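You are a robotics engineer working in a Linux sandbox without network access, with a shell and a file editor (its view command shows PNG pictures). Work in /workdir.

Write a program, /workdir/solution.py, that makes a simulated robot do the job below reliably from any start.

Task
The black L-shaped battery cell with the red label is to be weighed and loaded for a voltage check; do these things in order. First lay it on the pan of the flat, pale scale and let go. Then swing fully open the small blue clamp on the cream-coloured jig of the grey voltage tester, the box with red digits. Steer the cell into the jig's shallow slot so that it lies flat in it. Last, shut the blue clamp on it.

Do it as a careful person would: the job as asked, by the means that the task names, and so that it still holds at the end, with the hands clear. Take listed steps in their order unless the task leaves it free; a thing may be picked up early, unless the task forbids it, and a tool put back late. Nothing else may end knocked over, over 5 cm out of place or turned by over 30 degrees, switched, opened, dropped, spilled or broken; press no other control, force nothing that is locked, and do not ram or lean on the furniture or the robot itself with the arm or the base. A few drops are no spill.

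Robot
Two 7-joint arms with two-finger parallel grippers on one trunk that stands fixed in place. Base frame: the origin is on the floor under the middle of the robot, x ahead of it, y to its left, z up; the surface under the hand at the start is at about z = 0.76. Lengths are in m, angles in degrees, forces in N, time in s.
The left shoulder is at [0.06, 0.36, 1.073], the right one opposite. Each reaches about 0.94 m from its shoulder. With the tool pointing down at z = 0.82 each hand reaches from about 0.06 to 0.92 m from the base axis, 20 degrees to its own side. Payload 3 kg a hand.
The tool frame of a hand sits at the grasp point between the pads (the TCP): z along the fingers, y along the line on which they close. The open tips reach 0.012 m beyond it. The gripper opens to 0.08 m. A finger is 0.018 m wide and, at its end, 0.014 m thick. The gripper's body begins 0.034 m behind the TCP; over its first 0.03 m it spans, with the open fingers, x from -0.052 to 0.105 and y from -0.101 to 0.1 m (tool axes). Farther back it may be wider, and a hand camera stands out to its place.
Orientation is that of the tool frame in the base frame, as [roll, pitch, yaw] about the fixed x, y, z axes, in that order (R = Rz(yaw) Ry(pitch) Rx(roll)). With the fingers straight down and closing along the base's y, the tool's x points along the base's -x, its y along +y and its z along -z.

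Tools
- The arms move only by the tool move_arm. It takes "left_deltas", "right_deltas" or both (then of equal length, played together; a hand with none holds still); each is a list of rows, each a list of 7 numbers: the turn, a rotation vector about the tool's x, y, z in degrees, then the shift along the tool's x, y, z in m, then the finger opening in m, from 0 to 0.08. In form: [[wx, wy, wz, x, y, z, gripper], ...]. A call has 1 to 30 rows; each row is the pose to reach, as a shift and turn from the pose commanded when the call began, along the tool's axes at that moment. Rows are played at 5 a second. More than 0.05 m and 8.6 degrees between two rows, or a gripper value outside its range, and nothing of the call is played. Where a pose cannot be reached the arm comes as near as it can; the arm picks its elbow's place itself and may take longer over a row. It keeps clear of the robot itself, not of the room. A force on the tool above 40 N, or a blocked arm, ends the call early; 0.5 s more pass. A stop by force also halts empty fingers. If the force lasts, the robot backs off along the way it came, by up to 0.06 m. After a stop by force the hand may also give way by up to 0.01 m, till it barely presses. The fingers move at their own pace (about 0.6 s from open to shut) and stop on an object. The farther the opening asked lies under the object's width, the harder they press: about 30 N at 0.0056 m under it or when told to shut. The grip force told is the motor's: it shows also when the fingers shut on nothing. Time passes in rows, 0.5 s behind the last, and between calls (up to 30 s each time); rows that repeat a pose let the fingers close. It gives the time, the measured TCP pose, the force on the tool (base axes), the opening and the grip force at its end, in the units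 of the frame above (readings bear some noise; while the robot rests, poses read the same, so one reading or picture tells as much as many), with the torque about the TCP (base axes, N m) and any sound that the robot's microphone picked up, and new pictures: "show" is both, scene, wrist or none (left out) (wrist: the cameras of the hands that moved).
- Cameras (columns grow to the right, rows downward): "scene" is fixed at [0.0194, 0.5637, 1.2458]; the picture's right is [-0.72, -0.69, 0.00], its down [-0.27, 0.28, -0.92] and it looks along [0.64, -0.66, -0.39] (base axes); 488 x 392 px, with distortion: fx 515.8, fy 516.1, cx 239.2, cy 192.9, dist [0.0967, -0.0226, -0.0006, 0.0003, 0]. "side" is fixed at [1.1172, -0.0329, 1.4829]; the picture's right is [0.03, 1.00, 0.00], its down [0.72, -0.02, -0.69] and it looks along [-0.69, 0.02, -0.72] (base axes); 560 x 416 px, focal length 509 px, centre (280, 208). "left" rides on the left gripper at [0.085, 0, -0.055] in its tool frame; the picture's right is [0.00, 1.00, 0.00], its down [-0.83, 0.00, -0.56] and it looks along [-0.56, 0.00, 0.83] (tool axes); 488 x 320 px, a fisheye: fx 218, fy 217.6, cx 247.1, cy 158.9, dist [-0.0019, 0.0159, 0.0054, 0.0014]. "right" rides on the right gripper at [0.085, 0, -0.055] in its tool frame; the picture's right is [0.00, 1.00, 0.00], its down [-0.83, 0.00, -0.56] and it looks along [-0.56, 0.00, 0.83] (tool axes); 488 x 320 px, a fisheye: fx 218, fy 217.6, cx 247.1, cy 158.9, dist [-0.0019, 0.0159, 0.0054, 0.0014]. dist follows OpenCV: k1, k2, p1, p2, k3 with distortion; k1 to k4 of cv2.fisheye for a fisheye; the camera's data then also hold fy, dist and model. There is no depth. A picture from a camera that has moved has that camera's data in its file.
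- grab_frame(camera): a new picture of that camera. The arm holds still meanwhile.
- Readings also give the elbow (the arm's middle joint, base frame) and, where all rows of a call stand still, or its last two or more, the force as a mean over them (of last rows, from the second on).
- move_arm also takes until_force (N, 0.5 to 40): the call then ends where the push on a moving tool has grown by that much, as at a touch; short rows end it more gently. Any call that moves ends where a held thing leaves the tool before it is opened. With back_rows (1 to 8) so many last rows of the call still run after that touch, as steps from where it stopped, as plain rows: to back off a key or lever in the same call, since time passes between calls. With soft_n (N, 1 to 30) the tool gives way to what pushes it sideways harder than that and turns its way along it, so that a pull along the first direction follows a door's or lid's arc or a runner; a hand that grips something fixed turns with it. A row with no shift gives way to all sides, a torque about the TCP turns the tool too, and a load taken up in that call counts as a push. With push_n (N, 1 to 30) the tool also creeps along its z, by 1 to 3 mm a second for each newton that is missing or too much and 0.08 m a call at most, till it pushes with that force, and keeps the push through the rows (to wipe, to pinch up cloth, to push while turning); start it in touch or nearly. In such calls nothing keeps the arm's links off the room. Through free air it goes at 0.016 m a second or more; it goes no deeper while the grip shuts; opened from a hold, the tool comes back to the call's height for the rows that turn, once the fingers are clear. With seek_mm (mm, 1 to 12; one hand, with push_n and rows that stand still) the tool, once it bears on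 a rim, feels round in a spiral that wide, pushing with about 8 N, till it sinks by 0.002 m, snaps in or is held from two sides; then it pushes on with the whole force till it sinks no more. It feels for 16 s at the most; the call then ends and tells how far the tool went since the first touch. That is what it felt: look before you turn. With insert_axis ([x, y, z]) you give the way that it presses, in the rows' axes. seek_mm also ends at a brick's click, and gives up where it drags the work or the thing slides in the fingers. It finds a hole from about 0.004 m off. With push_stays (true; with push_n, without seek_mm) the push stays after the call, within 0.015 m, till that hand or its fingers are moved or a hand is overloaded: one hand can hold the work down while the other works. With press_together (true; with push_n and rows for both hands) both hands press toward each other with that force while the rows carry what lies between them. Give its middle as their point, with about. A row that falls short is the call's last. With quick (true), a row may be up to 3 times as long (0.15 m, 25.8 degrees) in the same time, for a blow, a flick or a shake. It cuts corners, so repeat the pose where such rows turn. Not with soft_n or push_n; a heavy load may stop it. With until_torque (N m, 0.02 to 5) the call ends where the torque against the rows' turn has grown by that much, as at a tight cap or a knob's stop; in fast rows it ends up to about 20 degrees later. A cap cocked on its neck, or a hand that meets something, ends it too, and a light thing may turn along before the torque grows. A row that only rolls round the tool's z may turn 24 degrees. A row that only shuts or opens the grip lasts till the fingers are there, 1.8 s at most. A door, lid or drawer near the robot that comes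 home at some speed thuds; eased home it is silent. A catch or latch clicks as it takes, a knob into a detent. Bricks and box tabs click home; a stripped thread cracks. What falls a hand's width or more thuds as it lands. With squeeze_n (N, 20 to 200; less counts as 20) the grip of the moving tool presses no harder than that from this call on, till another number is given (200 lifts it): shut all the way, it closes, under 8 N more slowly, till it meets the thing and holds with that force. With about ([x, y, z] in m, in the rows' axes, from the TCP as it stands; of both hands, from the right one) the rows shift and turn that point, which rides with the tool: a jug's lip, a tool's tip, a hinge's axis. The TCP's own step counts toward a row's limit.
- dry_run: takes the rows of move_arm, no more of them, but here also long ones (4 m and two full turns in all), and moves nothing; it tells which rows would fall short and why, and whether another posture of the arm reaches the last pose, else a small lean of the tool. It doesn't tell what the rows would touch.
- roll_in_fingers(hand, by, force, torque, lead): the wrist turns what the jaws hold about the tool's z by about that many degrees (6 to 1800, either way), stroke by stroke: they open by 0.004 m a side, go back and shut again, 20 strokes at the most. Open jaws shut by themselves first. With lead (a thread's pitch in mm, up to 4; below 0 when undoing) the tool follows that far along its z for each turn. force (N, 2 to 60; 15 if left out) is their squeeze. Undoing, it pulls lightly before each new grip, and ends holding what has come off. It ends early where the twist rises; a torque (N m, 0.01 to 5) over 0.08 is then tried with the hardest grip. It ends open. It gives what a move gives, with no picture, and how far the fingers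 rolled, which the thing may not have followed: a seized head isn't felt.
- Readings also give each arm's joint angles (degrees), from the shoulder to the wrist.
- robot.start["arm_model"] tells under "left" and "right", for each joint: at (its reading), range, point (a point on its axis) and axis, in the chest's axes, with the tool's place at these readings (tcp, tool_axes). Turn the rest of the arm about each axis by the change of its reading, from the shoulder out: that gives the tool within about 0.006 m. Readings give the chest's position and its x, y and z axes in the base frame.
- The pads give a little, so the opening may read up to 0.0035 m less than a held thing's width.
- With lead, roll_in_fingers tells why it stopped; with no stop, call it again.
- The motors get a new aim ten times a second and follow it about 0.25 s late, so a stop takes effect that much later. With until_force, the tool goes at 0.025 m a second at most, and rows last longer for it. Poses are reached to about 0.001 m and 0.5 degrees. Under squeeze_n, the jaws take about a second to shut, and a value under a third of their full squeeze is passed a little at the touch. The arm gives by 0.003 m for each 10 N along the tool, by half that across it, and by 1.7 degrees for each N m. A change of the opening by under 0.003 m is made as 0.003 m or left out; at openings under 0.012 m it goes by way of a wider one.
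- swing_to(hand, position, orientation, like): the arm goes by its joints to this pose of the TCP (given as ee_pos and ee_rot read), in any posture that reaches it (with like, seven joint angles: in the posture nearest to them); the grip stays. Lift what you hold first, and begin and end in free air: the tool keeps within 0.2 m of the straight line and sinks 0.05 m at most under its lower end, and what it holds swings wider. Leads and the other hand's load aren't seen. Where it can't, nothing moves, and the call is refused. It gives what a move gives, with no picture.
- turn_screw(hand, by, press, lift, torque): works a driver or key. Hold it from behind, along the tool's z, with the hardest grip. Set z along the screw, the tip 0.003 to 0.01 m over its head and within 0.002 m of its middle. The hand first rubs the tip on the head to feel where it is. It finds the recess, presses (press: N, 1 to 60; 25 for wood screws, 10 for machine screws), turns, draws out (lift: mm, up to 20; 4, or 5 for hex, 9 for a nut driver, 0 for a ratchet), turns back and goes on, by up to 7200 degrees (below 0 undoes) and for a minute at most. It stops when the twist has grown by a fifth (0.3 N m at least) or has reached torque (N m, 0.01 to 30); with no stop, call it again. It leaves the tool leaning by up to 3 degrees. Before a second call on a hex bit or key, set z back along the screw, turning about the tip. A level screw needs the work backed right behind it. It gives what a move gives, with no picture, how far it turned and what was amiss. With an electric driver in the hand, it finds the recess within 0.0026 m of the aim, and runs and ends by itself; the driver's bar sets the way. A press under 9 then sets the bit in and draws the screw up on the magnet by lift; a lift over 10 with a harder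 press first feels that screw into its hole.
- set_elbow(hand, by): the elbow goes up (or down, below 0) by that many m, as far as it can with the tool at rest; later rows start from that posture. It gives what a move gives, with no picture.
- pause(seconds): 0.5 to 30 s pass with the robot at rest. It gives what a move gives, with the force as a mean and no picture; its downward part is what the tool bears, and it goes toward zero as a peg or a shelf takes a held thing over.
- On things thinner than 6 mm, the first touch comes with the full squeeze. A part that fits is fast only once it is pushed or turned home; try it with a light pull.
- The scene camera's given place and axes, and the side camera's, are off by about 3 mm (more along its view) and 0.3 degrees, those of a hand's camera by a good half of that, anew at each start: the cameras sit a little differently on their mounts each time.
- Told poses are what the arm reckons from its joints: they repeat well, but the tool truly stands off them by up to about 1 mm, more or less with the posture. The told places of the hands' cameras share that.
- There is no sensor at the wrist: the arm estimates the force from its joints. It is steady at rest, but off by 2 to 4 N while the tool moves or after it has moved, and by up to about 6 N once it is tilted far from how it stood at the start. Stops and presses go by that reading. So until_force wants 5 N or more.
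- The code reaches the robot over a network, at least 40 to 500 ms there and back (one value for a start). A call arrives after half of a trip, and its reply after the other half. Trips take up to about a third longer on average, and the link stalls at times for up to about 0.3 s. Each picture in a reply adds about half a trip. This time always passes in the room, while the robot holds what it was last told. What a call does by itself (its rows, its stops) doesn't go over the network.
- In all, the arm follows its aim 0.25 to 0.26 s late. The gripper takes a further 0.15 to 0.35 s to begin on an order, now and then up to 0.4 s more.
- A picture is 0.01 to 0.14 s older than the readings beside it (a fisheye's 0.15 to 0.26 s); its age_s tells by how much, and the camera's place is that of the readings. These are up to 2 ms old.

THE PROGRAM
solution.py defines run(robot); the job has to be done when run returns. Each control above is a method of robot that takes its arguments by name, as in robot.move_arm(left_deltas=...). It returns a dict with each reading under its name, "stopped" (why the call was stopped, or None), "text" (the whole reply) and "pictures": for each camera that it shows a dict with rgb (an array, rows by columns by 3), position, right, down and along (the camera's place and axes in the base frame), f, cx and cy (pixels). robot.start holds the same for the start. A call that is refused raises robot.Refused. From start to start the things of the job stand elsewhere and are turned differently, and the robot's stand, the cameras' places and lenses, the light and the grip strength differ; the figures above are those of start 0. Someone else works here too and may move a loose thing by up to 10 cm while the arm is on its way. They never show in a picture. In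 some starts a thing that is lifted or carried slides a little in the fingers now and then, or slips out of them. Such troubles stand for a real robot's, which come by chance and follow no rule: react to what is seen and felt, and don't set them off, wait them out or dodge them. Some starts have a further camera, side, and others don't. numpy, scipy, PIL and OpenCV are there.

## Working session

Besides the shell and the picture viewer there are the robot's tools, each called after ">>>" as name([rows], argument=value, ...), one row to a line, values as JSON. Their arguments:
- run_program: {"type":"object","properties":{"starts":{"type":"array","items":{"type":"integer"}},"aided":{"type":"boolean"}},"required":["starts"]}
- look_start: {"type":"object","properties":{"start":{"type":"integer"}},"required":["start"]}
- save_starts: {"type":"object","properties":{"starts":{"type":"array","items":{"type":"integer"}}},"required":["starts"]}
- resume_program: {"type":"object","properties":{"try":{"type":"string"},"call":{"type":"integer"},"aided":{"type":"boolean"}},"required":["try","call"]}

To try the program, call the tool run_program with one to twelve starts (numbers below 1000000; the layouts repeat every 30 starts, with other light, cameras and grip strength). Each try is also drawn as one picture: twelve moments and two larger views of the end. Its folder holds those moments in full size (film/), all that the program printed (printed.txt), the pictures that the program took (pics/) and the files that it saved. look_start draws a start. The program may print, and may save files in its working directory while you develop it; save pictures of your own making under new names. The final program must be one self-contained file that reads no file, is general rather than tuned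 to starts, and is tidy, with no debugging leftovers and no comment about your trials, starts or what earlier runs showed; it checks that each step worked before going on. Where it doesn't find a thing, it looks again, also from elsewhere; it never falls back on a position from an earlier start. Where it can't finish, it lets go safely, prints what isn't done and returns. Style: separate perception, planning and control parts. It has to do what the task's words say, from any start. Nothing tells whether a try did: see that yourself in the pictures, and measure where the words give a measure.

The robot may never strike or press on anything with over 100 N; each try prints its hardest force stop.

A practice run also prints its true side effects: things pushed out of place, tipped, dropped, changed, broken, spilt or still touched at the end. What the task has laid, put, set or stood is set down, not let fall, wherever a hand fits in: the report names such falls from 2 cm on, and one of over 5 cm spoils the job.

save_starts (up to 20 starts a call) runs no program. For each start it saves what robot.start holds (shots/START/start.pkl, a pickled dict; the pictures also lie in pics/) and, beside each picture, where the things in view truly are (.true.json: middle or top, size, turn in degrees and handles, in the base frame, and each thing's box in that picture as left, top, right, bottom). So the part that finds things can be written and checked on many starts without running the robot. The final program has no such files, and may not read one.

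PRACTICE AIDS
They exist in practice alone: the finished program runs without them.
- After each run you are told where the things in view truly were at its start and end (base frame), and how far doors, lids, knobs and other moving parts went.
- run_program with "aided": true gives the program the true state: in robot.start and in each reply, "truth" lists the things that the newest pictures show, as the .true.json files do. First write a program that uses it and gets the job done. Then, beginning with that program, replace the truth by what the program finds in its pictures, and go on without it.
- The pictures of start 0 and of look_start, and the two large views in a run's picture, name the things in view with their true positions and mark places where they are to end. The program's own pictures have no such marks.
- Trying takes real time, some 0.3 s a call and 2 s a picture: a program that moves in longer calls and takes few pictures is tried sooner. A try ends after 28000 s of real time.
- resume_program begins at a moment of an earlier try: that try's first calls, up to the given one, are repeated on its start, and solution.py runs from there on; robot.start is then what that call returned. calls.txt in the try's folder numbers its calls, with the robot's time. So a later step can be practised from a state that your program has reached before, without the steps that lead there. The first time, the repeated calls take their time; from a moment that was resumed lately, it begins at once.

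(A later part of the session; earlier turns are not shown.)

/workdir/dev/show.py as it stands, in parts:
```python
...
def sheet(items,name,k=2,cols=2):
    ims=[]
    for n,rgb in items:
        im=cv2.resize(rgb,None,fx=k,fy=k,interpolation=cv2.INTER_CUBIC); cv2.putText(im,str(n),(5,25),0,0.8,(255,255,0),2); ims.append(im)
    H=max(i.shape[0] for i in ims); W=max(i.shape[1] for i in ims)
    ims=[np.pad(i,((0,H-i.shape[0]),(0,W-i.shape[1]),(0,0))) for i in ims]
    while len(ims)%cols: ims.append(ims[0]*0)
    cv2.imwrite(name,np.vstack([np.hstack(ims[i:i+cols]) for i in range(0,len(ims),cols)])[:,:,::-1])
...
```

View /workdir/v/a1.png

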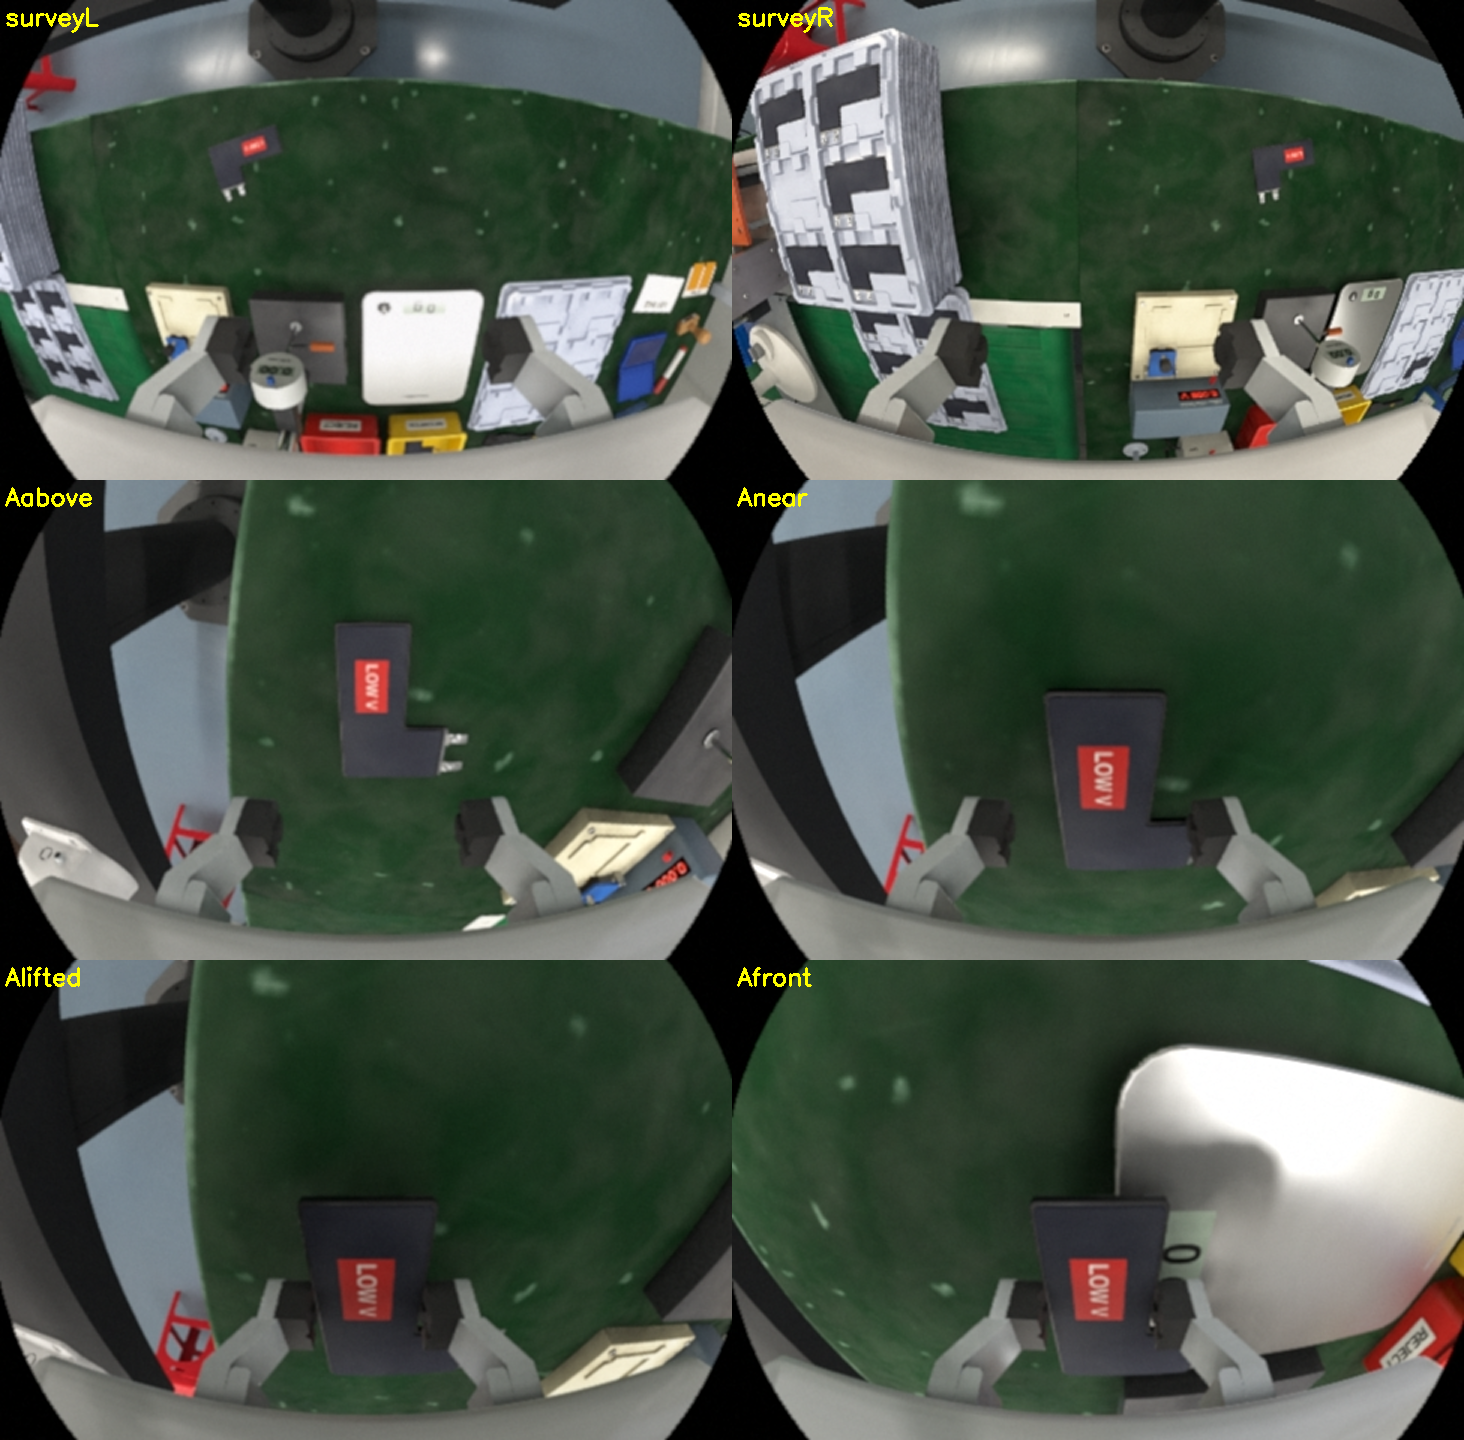

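View /workdir/v/a2.png

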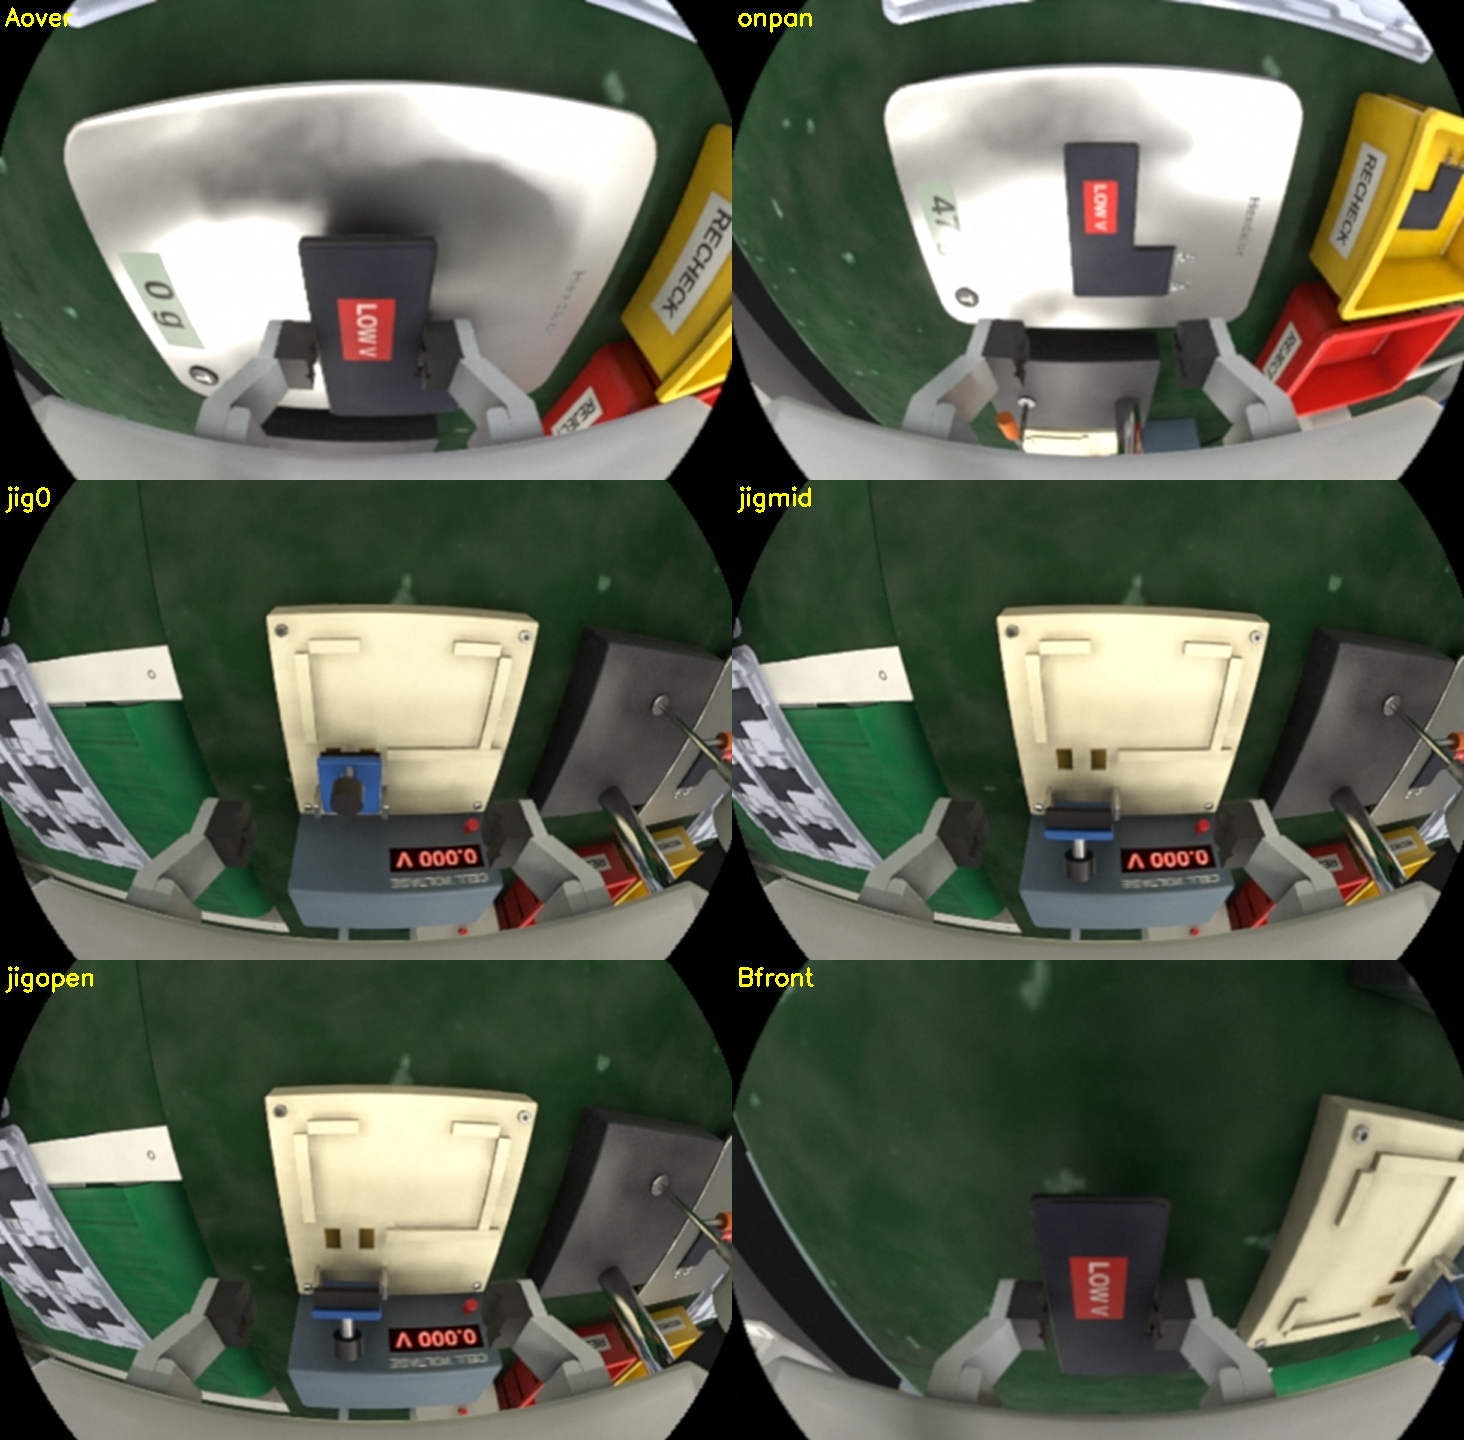

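View /workdir/v/a3.png

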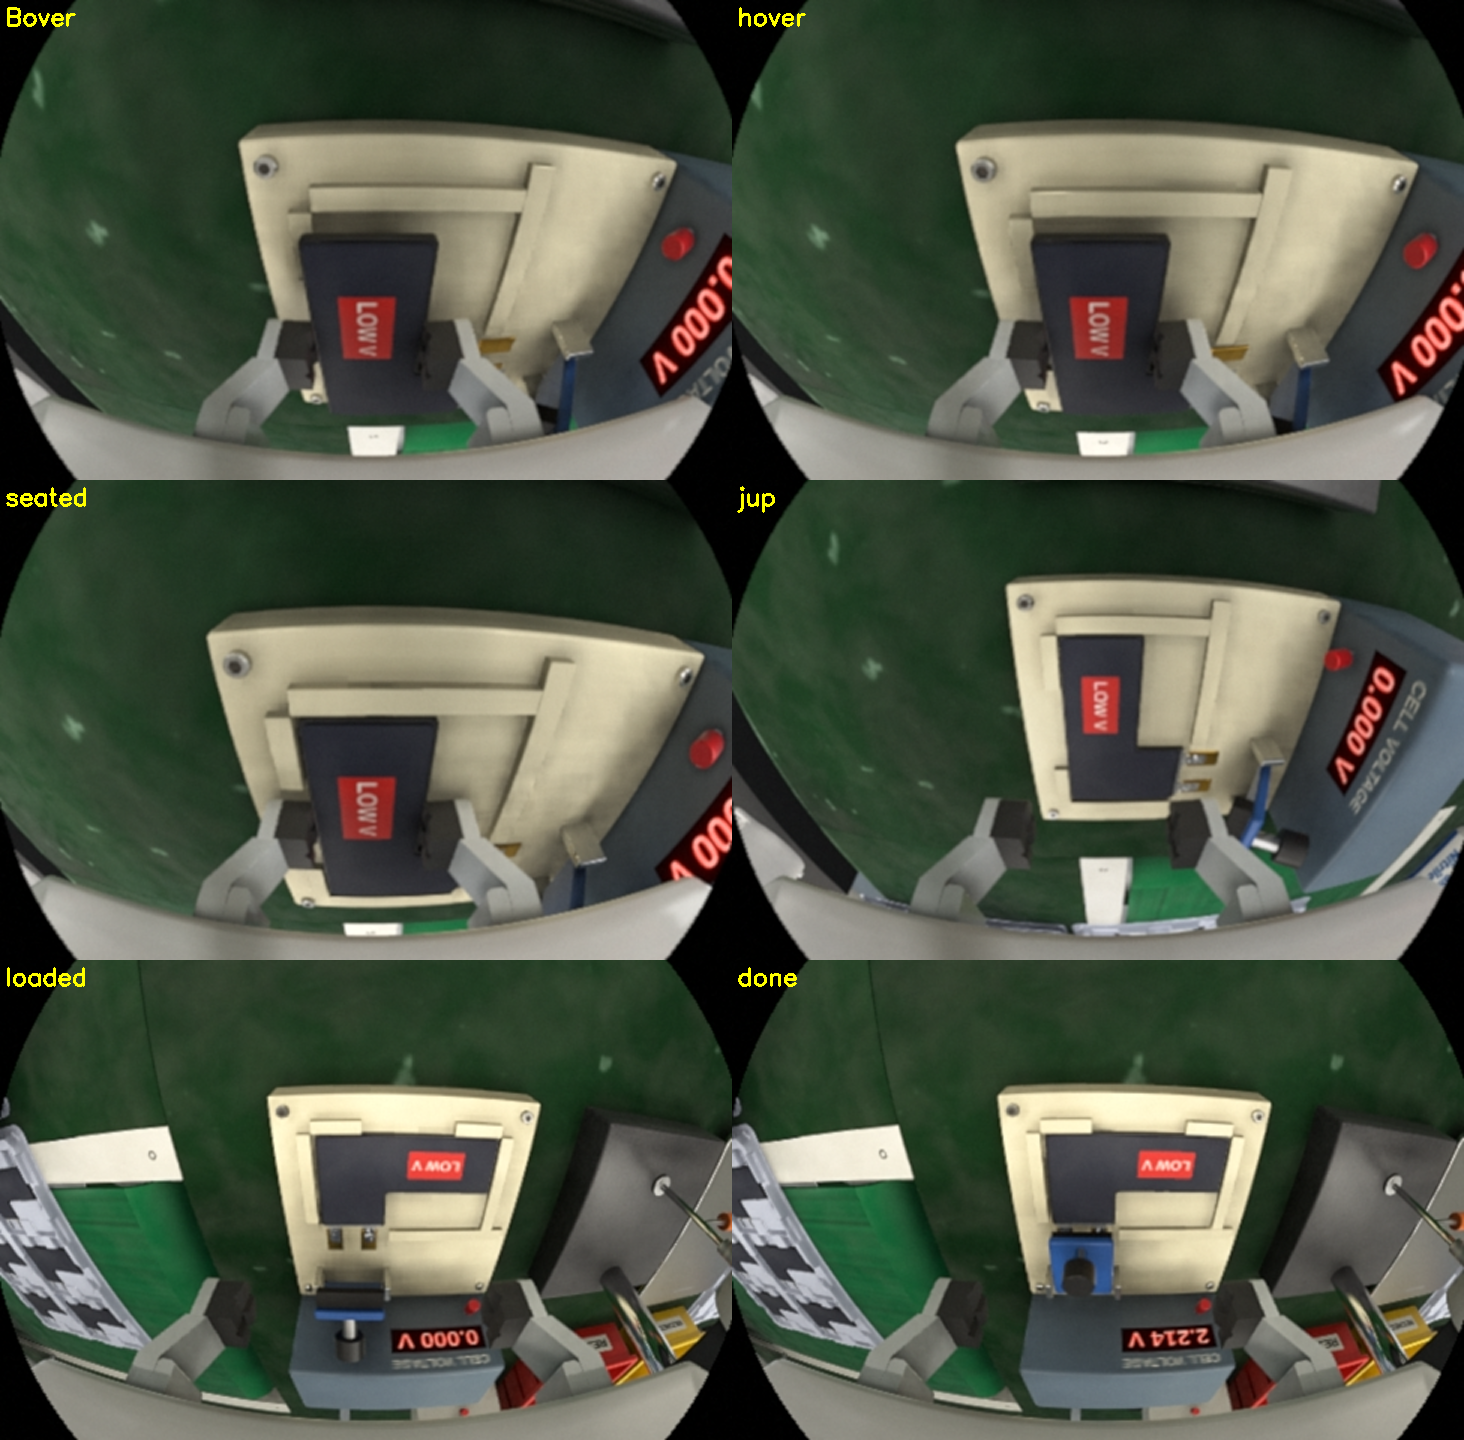

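```bash
cd /workdir; cat > dev/fing.py <<'E'
import sys; sys.path.insert(0,'dev')
from cam import *; from show import sheet; import pickle
items=[]
for s in (0,4,11,17):
    S=pickle.load(open(f'shots/{s}/start.pkl','rb'))
    p=S['pictures']['left' if s%2 else 'right']
    print({k:v for k,v in p.items() if k!='rgb'})
    items+=[(s,np.hstack([p['rgb'][195:305,70:190],p['rgb'][195:305,300:420]]))]
sheet(items,'v/a.png',4,2)
P=pickle.load(open('runs/006_start1/pics.pkl','rb'))
print(P[2][4])
E
python3 dev/fing.py
```

```text
{'position': array([ 0.5036, -0.3038,  1.0926]), 'right': array([-7.e-04,  1.e+00, -8.e-04]), 'down': array([0.827 , 0.0011, 0.5621]), 'along': array([ 5.621e-01, -2.000e-04, -8.270e-01]), 'f': 218.0, 'cx': 247.1, 'cy': 158.9, 'fy': 217.6, 'dist': array([-0.0019,  0.0159,  0.0054,  0.0014]), 'model': 'fisheye', 'age_s': 0.226}
{'position': array([ 0.3315, -0.3088,  1.1397]), 'right': array([-0.0023,  1.    , -0.0039]), 'down': array([0.8254, 0.0041, 0.5645]), 'along': array([ 0.5645, -0.0018, -0.8255]), 'f': 218.0, 'cx': 247.1, 'cy': 158.9, 'fy': 217.6, 'dist': array([-0.0019,  0.0159,  0.0054,  0.0014]), 'model': 'fisheye', 'age_s': 0.177}
{'position': array([0.4827, 0.1853, 1.124 ]), 'right': array([0.0034, 1.    , 0.0016]), 'down': array([ 0.8271, -0.0038,  0.562 ]), 'along': array([ 5.620e-01, -6.000e-04, -8.271e-01]), 'f': 218.0, 'cx': 247.1, 'cy': 158.9, 'fy': 217.6, 'dist': array([-0.0019,  0.0159,  0.0054,  0.0014]), 'model': 'fisheye', 'age_s': 0.204}
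{'position': array([0.4069, 0.1879, 1.0453]), 'right': array([4.e-04, 1.e+00, 1.e-04]), 'down': array([ 8.278e-01, -3.000e-04,  5.611e-01]), 'along': array([ 5.611e-01, -1.000e-04, -8.278e-01]), 'f': 218.0, 'cx': 247.1, 'cy': 158.9, 'fy': 217.6, 'dist': array([-0.0019,  0.0159,  0.0054,  0.0014]), 'model': 'fisheye', 'age_s': 0.176}
{'red-flagged battery cell': {'name': 'red-flagged battery cell', 'centre': [0.415, 0.045, 0.762], 'size': [0.098, 0.061, 0.004], 'yaw': -76.0, 'tilt': 0, 'foot_top_z': [0.76, 0.764]}, 'small steel-top scale pan': {'name': 'small steel-top scale pan', 'top': [0.718, 0.275, 0.778], 'size': [0.146, 0.14], 'yaw': -90.0}, 'blue tester clamp': {'name': 'blue tester clamp', 'centre': [0.698, -0.111, 0.796], 'handles': [[0.687, -0.111, 0.815]], 'moves': 'turns', 'axis': [0.0, 1.0, 0.0], 'pivot': [0.723, -0.111, 0.792], 'now': -0.0, 'shut_open': [0.0, 62.0]}, 'tester jig': {'name': 'tester jig', 'top': [0.65, -0.08, 0.778], 'size': [0.101, 0.064], 'yaw': -90.0}, 'gauge zero key': {'name': 'gauge zero key', 'centre': [0.62, 0.1, 0.921], 'handles': [[0.615, 0.1, 0.921]], 'moves': 'slides', 'axis': [1.0, 0.0, 0.0], 'now': -0.0, 'shut_open': [0.0, 0.002]}, 'small steel-top scale tare button': {'name': 'small steel-top scale tare button', 'centre': [0.614, 0.22, 0.779], 'handles': [[0.614, 0.22, 0.781]], 'moves': 'slides', 'axis': [0.0, 0.0, -1.0], 'now': -0.0, 'shut_open': [0.0, 0.002]}, 'small steel-top scale': {'name': 'small steel-top scale', 'centre': [0.7, 0.275, 0.769], 'size': [0.17, 0.22, 0.018], 'yaw': -90.0, 'tilt': 0, 'foot_top_z': [0.76, 0.778]}, 'orange gauge lifter': {'name': 'orange gauge lifter', 'centre': [0.638, 0.125, 0.828], 'handles': [[0.638, 0.142, 0.835]], 'moves': 'slides', 'axis': [0.0, 0.0, 1.0], 'now': -0.0, 'shut_open': [0.0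, 0.02]}, 'thickness gauge': {'name': 'thickness gauge', 'centre': [0.675, 0.1, 0.855], 'size': [0.13, 0.15, 0.19], 'yaw': -90.0, 'tilt': 0, 'foot_top_z': [0.76, 0.95]}, 'cell tray': {'name': 'cell tray', 'centre': [0.426, -0.537, 0.833], 'size': [0.264, 0.33, 0.012], 'yaw': -89.0, 'tilt': 0, 'foot_top_z': [0.826, 0.839]}}
```

View /workdir/v/a.png

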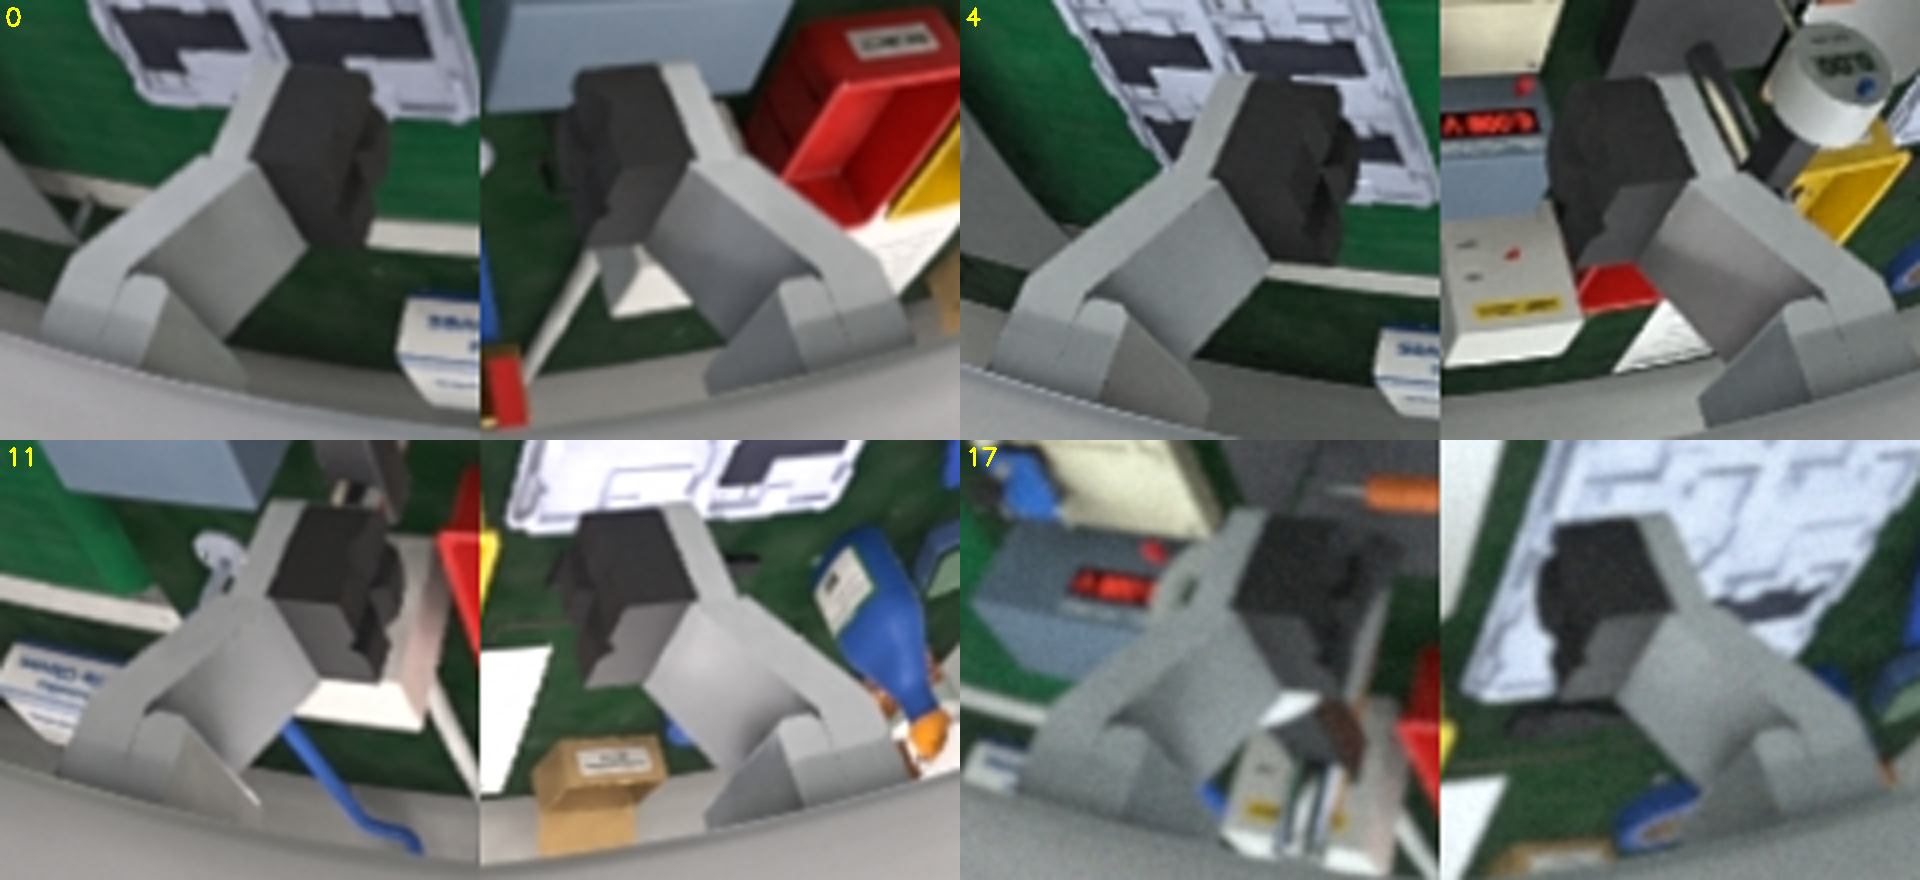

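```bash
cd /workdir; python3 - <<'E'
import pickle,numpy as np,json,glob
S=pickle.load(open('shots/0/start.pkl','rb'))
for s in('left','right'):
    m=S['arm_model'][s]; print(s,m if not isinstance(m,dict) else {k:(v if k!='joints' else [v[0],v[-1]]) for k,v in m.items()})
Z=[]
for i in range(30):
    S=pickle.load(open(f'shots/{i}/start.pkl','rb'))
    T={}
    for f in glob.glob(f'shots/{i}/pics/*.true.json'):
        j=json.load(open(f)); j=j if isinstance(j,list) else j.get('things',j)
        for t in j: T[t['name']]=t
    c=T.get('red-flagged battery cell'); j=T['tester jig']['top']
    print(i,np.round(S['left_ee_pos'],2),np.round(S['right_ee_pos'],2),S['left_opening'],'jig',j,'cell rel',c and np.round(np.array(c['centre'])-j,3),c and c['yaw'],S['chest position'])
E
```

```text
left {'at': [20.81, -5.24, 4.95, 135.59, 0.58, 49.54, 25.46], 'range': [[-164.0, 164.0], [-99.0, 99.0], [-164.0, 164.0], [6.0, 174.0], [-164.0, 164.0], [-33.0, 179.0], [-209.0, 119.0]], 'point': [[0.06, 0.36, 0.0], [0.06, 0.36, 0.0], [0.033, 0.3703, 0.3147], [0.107, 0.3345, 0.3222], [0.4193, 0.1856, 0.1363], [0.4193, 0.1856, 0.1363], [0.4989, 0.1478, 0.0294]], 'axis': [[0.0, 0.0, -1.0], [0.3553, 0.9348, 0.0], [0.0854, -0.0324, -0.9958], [0.4343, 0.9007, 0.0079], [-0.6884, 0.3263, 0.6478], [0.4285, 0.9036, 0.0002], [-0.0014, 0.0004, 1.0]], 'slides': [False, False, False, False, False, False, False], 'tcp': [0.4991, 0.1478, -0.0706], 'tool_axes': [[-1.0, -0.0015, -0.0014], [-0.0015, 1.0, -0.0004], [0.0014, -0.0004, -1.0]]}
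right {'at': [4.77, -0.76, 1.32, 124.54, -0.02, 56.21, 6.06], 'range': [[-164.0, 164.0], [-99.0, 99.0], [-164.0, 164.0], [6.0, 174.0], [-164.0, 164.0], [-33.0, 179.0], [-209.0, 119.0]], 'point': [[0.06, -0.36, 0.0], [0.06, -0.36, 0.0], [0.0558, -0.3603, 0.316], [0.1378, -0.3516, 0.3171], [0.5008, -0.3129, 0.1721], [0.5008, -0.3129, 0.1721], [0.5884, -0.3036, 0.0651]], 'axis': [[0.0, 0.0, 1.0], [-0.0832, 0.9965, 0.0], [-0.0132, -0.0011, 0.9999], [-0.1062, 0.9944, -0.0003], [0.8265, 0.0881, -0.556], [-0.1063, 0.9943, -0.0006], [0.0002, -0.0006, -1.0]], 'slides': [False, False, False, False, False, False, False], 'tcp': [0.5884, -0.3036, -0.0349], 'tool_axes': [[-1.0, -0.0008, -0.0002], [-0.0008, 1.0, -0.0006], [0.0002, -0.0006, -1.0]]}
0 [0.5  0.15 1.  ] [ 0.59 -0.3   1.04] 0.08 jig [0.65, -0.13, 0.778] cell rel [-0.15   0.124 -0.016] -119.0 [0.0, 0.0002, 1.0731]
1 [0.62 0.3  1.01] [ 0.61 -0.29  1.09] 0.0799 jig [0.65, -0.08, 0.778] cell rel [-0.235  0.125 -0.016] -76.0 [0.0001, 0.0, 1.073]
2 [0.64 0.22 1.06] [ 0.63 -0.26  1.02] 0.0799 jig [0.7, -0.08, 0.778] cell rel [-0.274 -0.031 -0.016] -61.0 [0.0001, -0.0, 1.073]
3 [0.58 0.21 1.05] [ 0.51 -0.21  1.07] 0.0799 jig [0.65, -0.13, 0.778] cell rel [-0.117  0.296 -0.016] 102.0 [0.0, -0.0004, 1.0732]
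4 [0.48 0.08 1.06] [ 0.42 -0.31  1.09] 0.08 jig [0.65, -0.18, 0.778] cell rel [-0.169  0.075 -0.016] 99.0 [-0.0001, 0.0001, 1.073]
5 [0.55 0.14 1.03] [ 0.55 -0.26  1.03] 0.0799 jig [0.55, -0.13, 0.778] cell rel [-0.244  0.127 -0.016] 75.0 [-0.0001, 0.0, 1.0731]
6 [0.51 0.15 1.02] [ 0.56 -0.3   1.01] 0.08 jig [0.65, -0.08, 0.778] cell rel [-0.271  0.052 -0.016] -61.0 [-0.0, -0.0001, 1.0728]
7 [0.52 0.19 1.07] [ 0.57 -0.25  1.  ] 0.08 jig [0.7, -0.08, 0.778] cell rel [-0.289  0.119 -0.016] 57.0 [0.0, -0.0001, 1.073]
8 [0.54 0.16 1.06] [ 0.45 -0.36  1.1 ] 0.0799 jig [0.65, -0.18, 0.778] cell rel [-0.234 -0.011 -0.016] -80.0 [0.0001, -0.0002, 1.0729]
9 [0.51 0.13 1.02] [ 0.62 -0.3   1.09] 0.08 jig [0.65, -0.13, 0.778] cell rel [-0.134 -0.002 -0.016] -169.0 [0.0002, -0.0, 1.0732]
10 [0.49 0.17 1.05] [ 0.48 -0.22  1.09] 0.0799 jig [0.65, -0.08, 0.778] cell rel [-0.241 -0.014 -0.016] -7.0 [-0.0, 0.0001, 1.0729]
11 [0.57 0.18 1.07] [ 0.53 -0.19  1.04] 0.08 jig [0.65, -0.13, 0.778] cell rel [-0.215  0.405 -0.016] 69.0 [0.0001, -0.0001, 1.0729]
12 [0.58 0.22 1.03] [ 0.55 -0.23  1.04] 0.0799 jig [0.65, -0.13, 0.778] cell rel [-0.271  0.292 -0.016] 54.0 [-0.0, 0.0001, 1.0729]
13 [0.64 0.24 1.04] [ 0.5  -0.29  1.  ] 0.08 jig [0.65, -0.18, 0.778] cell rel [-0.219  0.392 -0.016] -134.0 [0.0, -0.0, 1.0731]
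14 [0.63 0.19 1.03] [ 0.6  -0.31  1.09] 0.0799 jig [0.65, -0.08, 0.778] cell rel [-0.285 -0.033 -0.016] -119.0 [0.0001, -0.0002, 1.0728]
15 [0.6  0.17 0.99] [ 0.61 -0.27  0.99] 0.0799 jig [0.65, -0.13, 0.778] cell rel [-0.271  0.109 -0.016] 170.0 [0.0001, -0.0001, 1.0729]
16 [0.51 0.13 1.04] [ 0.61 -0.32  1.02] 0.0799 jig [0.65, -0.13, 0.778] cell rel [-0.166 -0.038 -0.016] 129.0 [0.0001, 0.0, 1.0729]
17 [0.49 0.19 0.99] [ 0.62 -0.29  1.  ] 0.0799 jig [0.65, -0.13, 0.778] cell rel [-0.205  0.109 -0.016] 99.0 [-0.0002, -0.0001, 1.0732]
18 [0.66 0.24 1.09] [ 0.58 -0.23  1.02] 0.0799 jig [0.7, -0.13, 0.778] cell rel [-0.262  0.388 -0.016] -171.0 [0.0, 0.0001, 1.0729]
19 [0.41 0.06 1.06] [ 0.51 -0.39  1.05] 0.0799 jig [0.6, -0.18, 0.778] cell rel [-0.174  0.071 -0.016] -101.0 [0.0, -0.0, 1.0729]
20 [0.48 0.27 1.04] [ 0.53 -0.19  1.07] 0.08 jig [0.65, -0.08, 0.778] cell rel [-0.218  0.256 -0.016] 52.0 [-0.0001, -0.0001, 1.073]
21 [0.59 0.22 1.01] [ 0.54 -0.29  1.05] 0.08 jig [0.65, -0.13, 0.778] cell rel [-0.248  0.221 -0.016] -69.0 [0.0, 0.0, 1.0731]
22 [0.6  0.1  1.09] [ 0.43 -0.32  1.09] 0.0801 jig [0.65, -0.18, 0.778] cell rel [-0.269  0.232 -0.016] -56.0 [-0.0, -0.0002, 1.0729]
23 [0.48 0.06 0.99] [ 0.47 -0.3   1.  ] 0.0799 jig [0.6, -0.18, 0.778] cell rel [-0.262  0.005 -0.016] -171.0 [0.0, 0.0001, 1.073]
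24 [0.55 0.12 1.04] [ 0.48 -0.3   1.04] 0.08 jig [0.65, -0.18, 0.778] cell rel [-0.166  0.331 -0.016] -139.0 [-0.0, -0.0001, 1.0731]
25 [0.56 0.16 1.08] [ 0.5  -0.24  1.08] 0.08 jig [0.65, -0.13, 0.778] cell rel [-0.136  0.396 -0.016] -125.0 [-0.0, 0.0, 1.0728]
26 [0.65 0.15 1.  ] [ 0.55 -0.32  1.02] 0.08 jig [0.65, -0.13, 0.778] cell rel [-0.221  0.066 -0.016] -45.0 [0.0001, -0.0001, 1.0731]
27 [0.67 0.2  1.06] [ 0.52 -0.33  1.05] 0.0802 jig [0.65, -0.13, 0.778] cell rel [-0.226 -0.017 -0.016] -74.0 [0.0001, 0.0001, 1.0732]
28 [0.57 0.12 1.07] [ 0.47 -0.27  1.02] 0.0799 jig [0.65, -0.18, 0.778] cell rel [-0.195  0.042 -0.016] 35.0 [-0.0001, -0.0, 1.073]
29 [0.49 0.2  1.  ] [ 0.46 -0.23  1.08] 0.0801 jig [0.6, -0.08, 0.778] cell rel [-0.279  0.331 -0.016] -155.0 [0.0001, -0.0001, 1.073]
```

```bash
cd /workdir; cat > dev/p1.py <<'E'
"""Weigh the red-labelled battery cell, then clamp it in the voltage tester's jig.

The left hand moves the cell and the right hand works the clamp. Everything is found with
the two hand cameras. Lengths are in metres and angles in degrees; the models of the things
are written in millimetres.
"""
import math
from collections import namedtuple

import cv2
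import numpy as np
from scipy.spatial.transform import Rotation

MM = 0.001
UP = np.array([0.0, 0.0, 1.0])


# ======================================================================================
# Geometry
# ======================================================================================

def turn(axes, angles):
    return Rotation.from_euler(axes, angles, degrees=True).as_matrix()


def wrap(angle):
    return (angle + 180.0) % 360.0 - 180.0


class Frame:
    """A rigid pose. Calling it maps points from its own axes into its parent's."""

    def __init__(self, p=(0, 0, 0), R=np.eye(3)):
        self.p, self.R = np.array(p, float), np.array(R, float)

    @staticmethod
    def level(p, yaw=0.0):
        return Frame(p, turn("z", yaw))

    def __call__(self, points):
        return np.asarray(points, float) @ self.R.T + self.p

    def __matmul__(self, other):
        return Frame(self(other.p), self.R @ other.R)

    def inv(self):
        return Frame(-self.R.T @ self.p, self.R.T)

    def raised(self, height):
        return Frame(self.p + UP * height, self.R)

    def nudged(self, step):
        """Shifted by step[:3] (m) and turned by step[3:] (degrees), in its own axes."""
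        return self @ Frame(step[:3], Rotation.from_rotvec(step[3:], degrees=True).as_matrix())

    @property
    def yaw(self):
        return math.degrees(math.atan2(self.R[1, 0] - self.R[0, 1], self.R[0, 0] + self.R[1, 1]))

    @property
    def tilt(self):
        return math.degrees(math.acos(np.clip(self.R[2, 2], -1, 1)))

    def gap_to(self, other):
        """Distance and angle between two poses."""
        angle = Rotation.from_matrix(self.R.T @ other.R).magnitude()
        return float(np.linalg.norm(other.p - self.p)), math.degrees(angle)


def rectangle(x0, x1, y0, y1):
    return np.array([(x0, y0), (x1, y0), (x1, y1), (x0, y1)], float)


def at_height(xy, z):
    xy = np.asarray(xy, float)
    return np.concatenate([xy, np.full(xy.shape[:-1] + (1,), z)], -1)


def box_corners(x0, x1, y0, y1, z0, z1):
    return np.vstack([at_height(rectangle(x0, x1, y0, y1), z) for z in (z0, z1)])


def hand_boxes(opening):
    """The hand as boxes (x0, x1, y0, y1, z0, z1) in mm: two fingers, their links, the body.

    Hand axes are the tool's, turned over so that a hand pointing down has z up.
    """
    half = opening / MM / 2
    boxes = []
    for inner, outer, low, high in ((0, 16, -12, 12), (11, 27, 10, 22), (19, 36, 20, 34)):
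        boxes += [(-9, 9, half + inner, half + outer, low, high),
                  (-9, 9, -half - outer, -half - inner, low, high)]
    return boxes + [(-19, 60, -105, 105, 33, 50)]


# ======================================================================================
# Perception
# ======================================================================================

class View:
    """A picture of a hand's fisheye camera, with the pose of that hand."""

    FIELD = math.radians(60)

    def __init__(self, picture, hand, opening, mount_error=(0, 0, 0)):
        self.rgb = picture["rgb"].astype(np.float32)
        self.hand, self.opening = hand, opening
        u, _, vt = np.linalg.svd(np.array([picture[k] for k in ("right", "down", "along")]))
        self.axes = u @ vt
        self.eye = np.array(picture["position"]) + hand.R @ np.asarray(mount_error, float)
        self.focal = np.array([picture["f"], picture.get("fy", picture["f"])])
        self.centre = np.array([picture["cx"], picture["cy"]])
        self.lens = np.r_[np.array(picture["dist"], float)[3::-1], 1.0]

    def project(self, points):
        q = (points - self.eye) @ self.axes.T
        radius = np.hypot(q[..., 0], q[..., 1]) + 1e-12
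        angle = np.arctan2(radius, q[..., 2])
        stretch = angle * np.polyval(self.lens, angle ** 2) / radius
        return q[..., :2] * stretch[..., None] * self.focal + self.centre

    def colours(self, pixels):
        pixels = pixels.astype(np.float32)
        return cv2.remap(self.rgb, pixels[..., 0], pixels[..., 1], cv2.INTER_CUBIC,
                         borderMode=cv2.BORDER_REPLICATE).clip(0, 255)

    def sees(self, points, margin=1.5):
        """Which points lie in the picture and are not hidden by the hand itself."""
        pixels = self.project(points)
        size = np.array(self.rgb.shape[1::-1])
        seen = ((pixels > 3) & (pixels < size - 4)).all(-1)
        seen &= np.linalg.norm((pixels - self.centre) / self.focal, axis=-1) < self.FIELD
        into_hand = self.hand.inv()
        eye = into_hand(self.eye) / MM
        rays = into_hand(points) / MM - eye + 1e-9
        for box in hand_boxes(self.opening):
            a = (np.array(box[0::2]) - margin - eye) / rays
            b = (np.array(box[1::2]) + margin - eye) / rays
            seen &= np.minimum(a, b).max(-1) > np.maximum(a, b).min(-1)
        return seen
E
cat > dev/data.py <<'E'
import pickle,glob,sys,numpy as np
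sys.path.insert(0,'/workdir/dev')
np.set_printoptions(precision=2,suppress=True,linewidth=200)
DOWN=np.diag([-1.,1,-1])
def shots(Frame,turn):
    for i in range(30):
        S=pickle.load(open(f'/workdir/shots/{i}/start.pkl','rb'))
        for s in('left','right'):
            yield i,s,S['pictures'][s],Frame(S[s+'_ee_pos'],turn('xyz',S[s+'_ee_rot'])@DOWN),S[s+'_opening']
def run6(Frame,starts=(1,2,3,4,5,7,8,9,16,18,23)):
    for i in starts:
        for n,p,P,R,T,side,op,vis in pickle.load(open(f'/workdir/runs/006_start{i}/pics.pkl','rb')):
            yield i,n,p,Frame(P,R@DOWN),op,T,side
E
cat > dev/t1.py <<'E'
from data import *; from p1 import *; from cam import Cam; from show import sheet
for i,s,p,H,op in shots(Frame,turn):
    if i==0 and s=='right':
        c=Cam(p)
        for uv in ((133.35,234.6),(353.35,234.1),(141.5,211),(344.5,210.5),(146,256),(340,255)):
            v=H.R.T@c.ray(np.array(uv)); e=H.inv()(c.pos)
            print(uv,(e+v*(-0.009-e[0])/v[0])*1000,(e+v*(0.009-e[0])/v[0])*1000)
items=[]
for i,n,p,H,op,T,side in run6(Frame,(1,)):
    if n in('surveyL','Aabove','hover','jup'):
        v=View(p,H,op); c=Cam(p); U=np.stack(np.meshgrid(np.arange(488.),np.arange(320.)),-1)
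        m=v.sees(c.pos+c.ray(U)*0.2); im=p['rgb'].copy(); im[~m]=im[~m]*0.6+np.array([100,0,100]); items.append((n,im))
sheet(items,'v/a.png',2,2)
E
python3 dev/t1.py
```

```text
(133.35, 234.6) [ -9.   -50.86   3.54] [  9.   -62.96  -8.57]
(353.35, 234.1) [-9.   47.48  2.63] [ 9.   58.73 -9.69]
(141.5, 211) [ -9.   -51.96 -11.15] [  9.   -64.32 -26.74]
(344.5, 210.5) [ -9.    47.83 -12.05] [  9.    59.17 -27.85]
(146, 256) [ -9.   -41.08  13.58] [  9.   -50.86   3.86]
(340, 255) [-9.   37.87 12.49] [ 9.   46.84  2.51]
```

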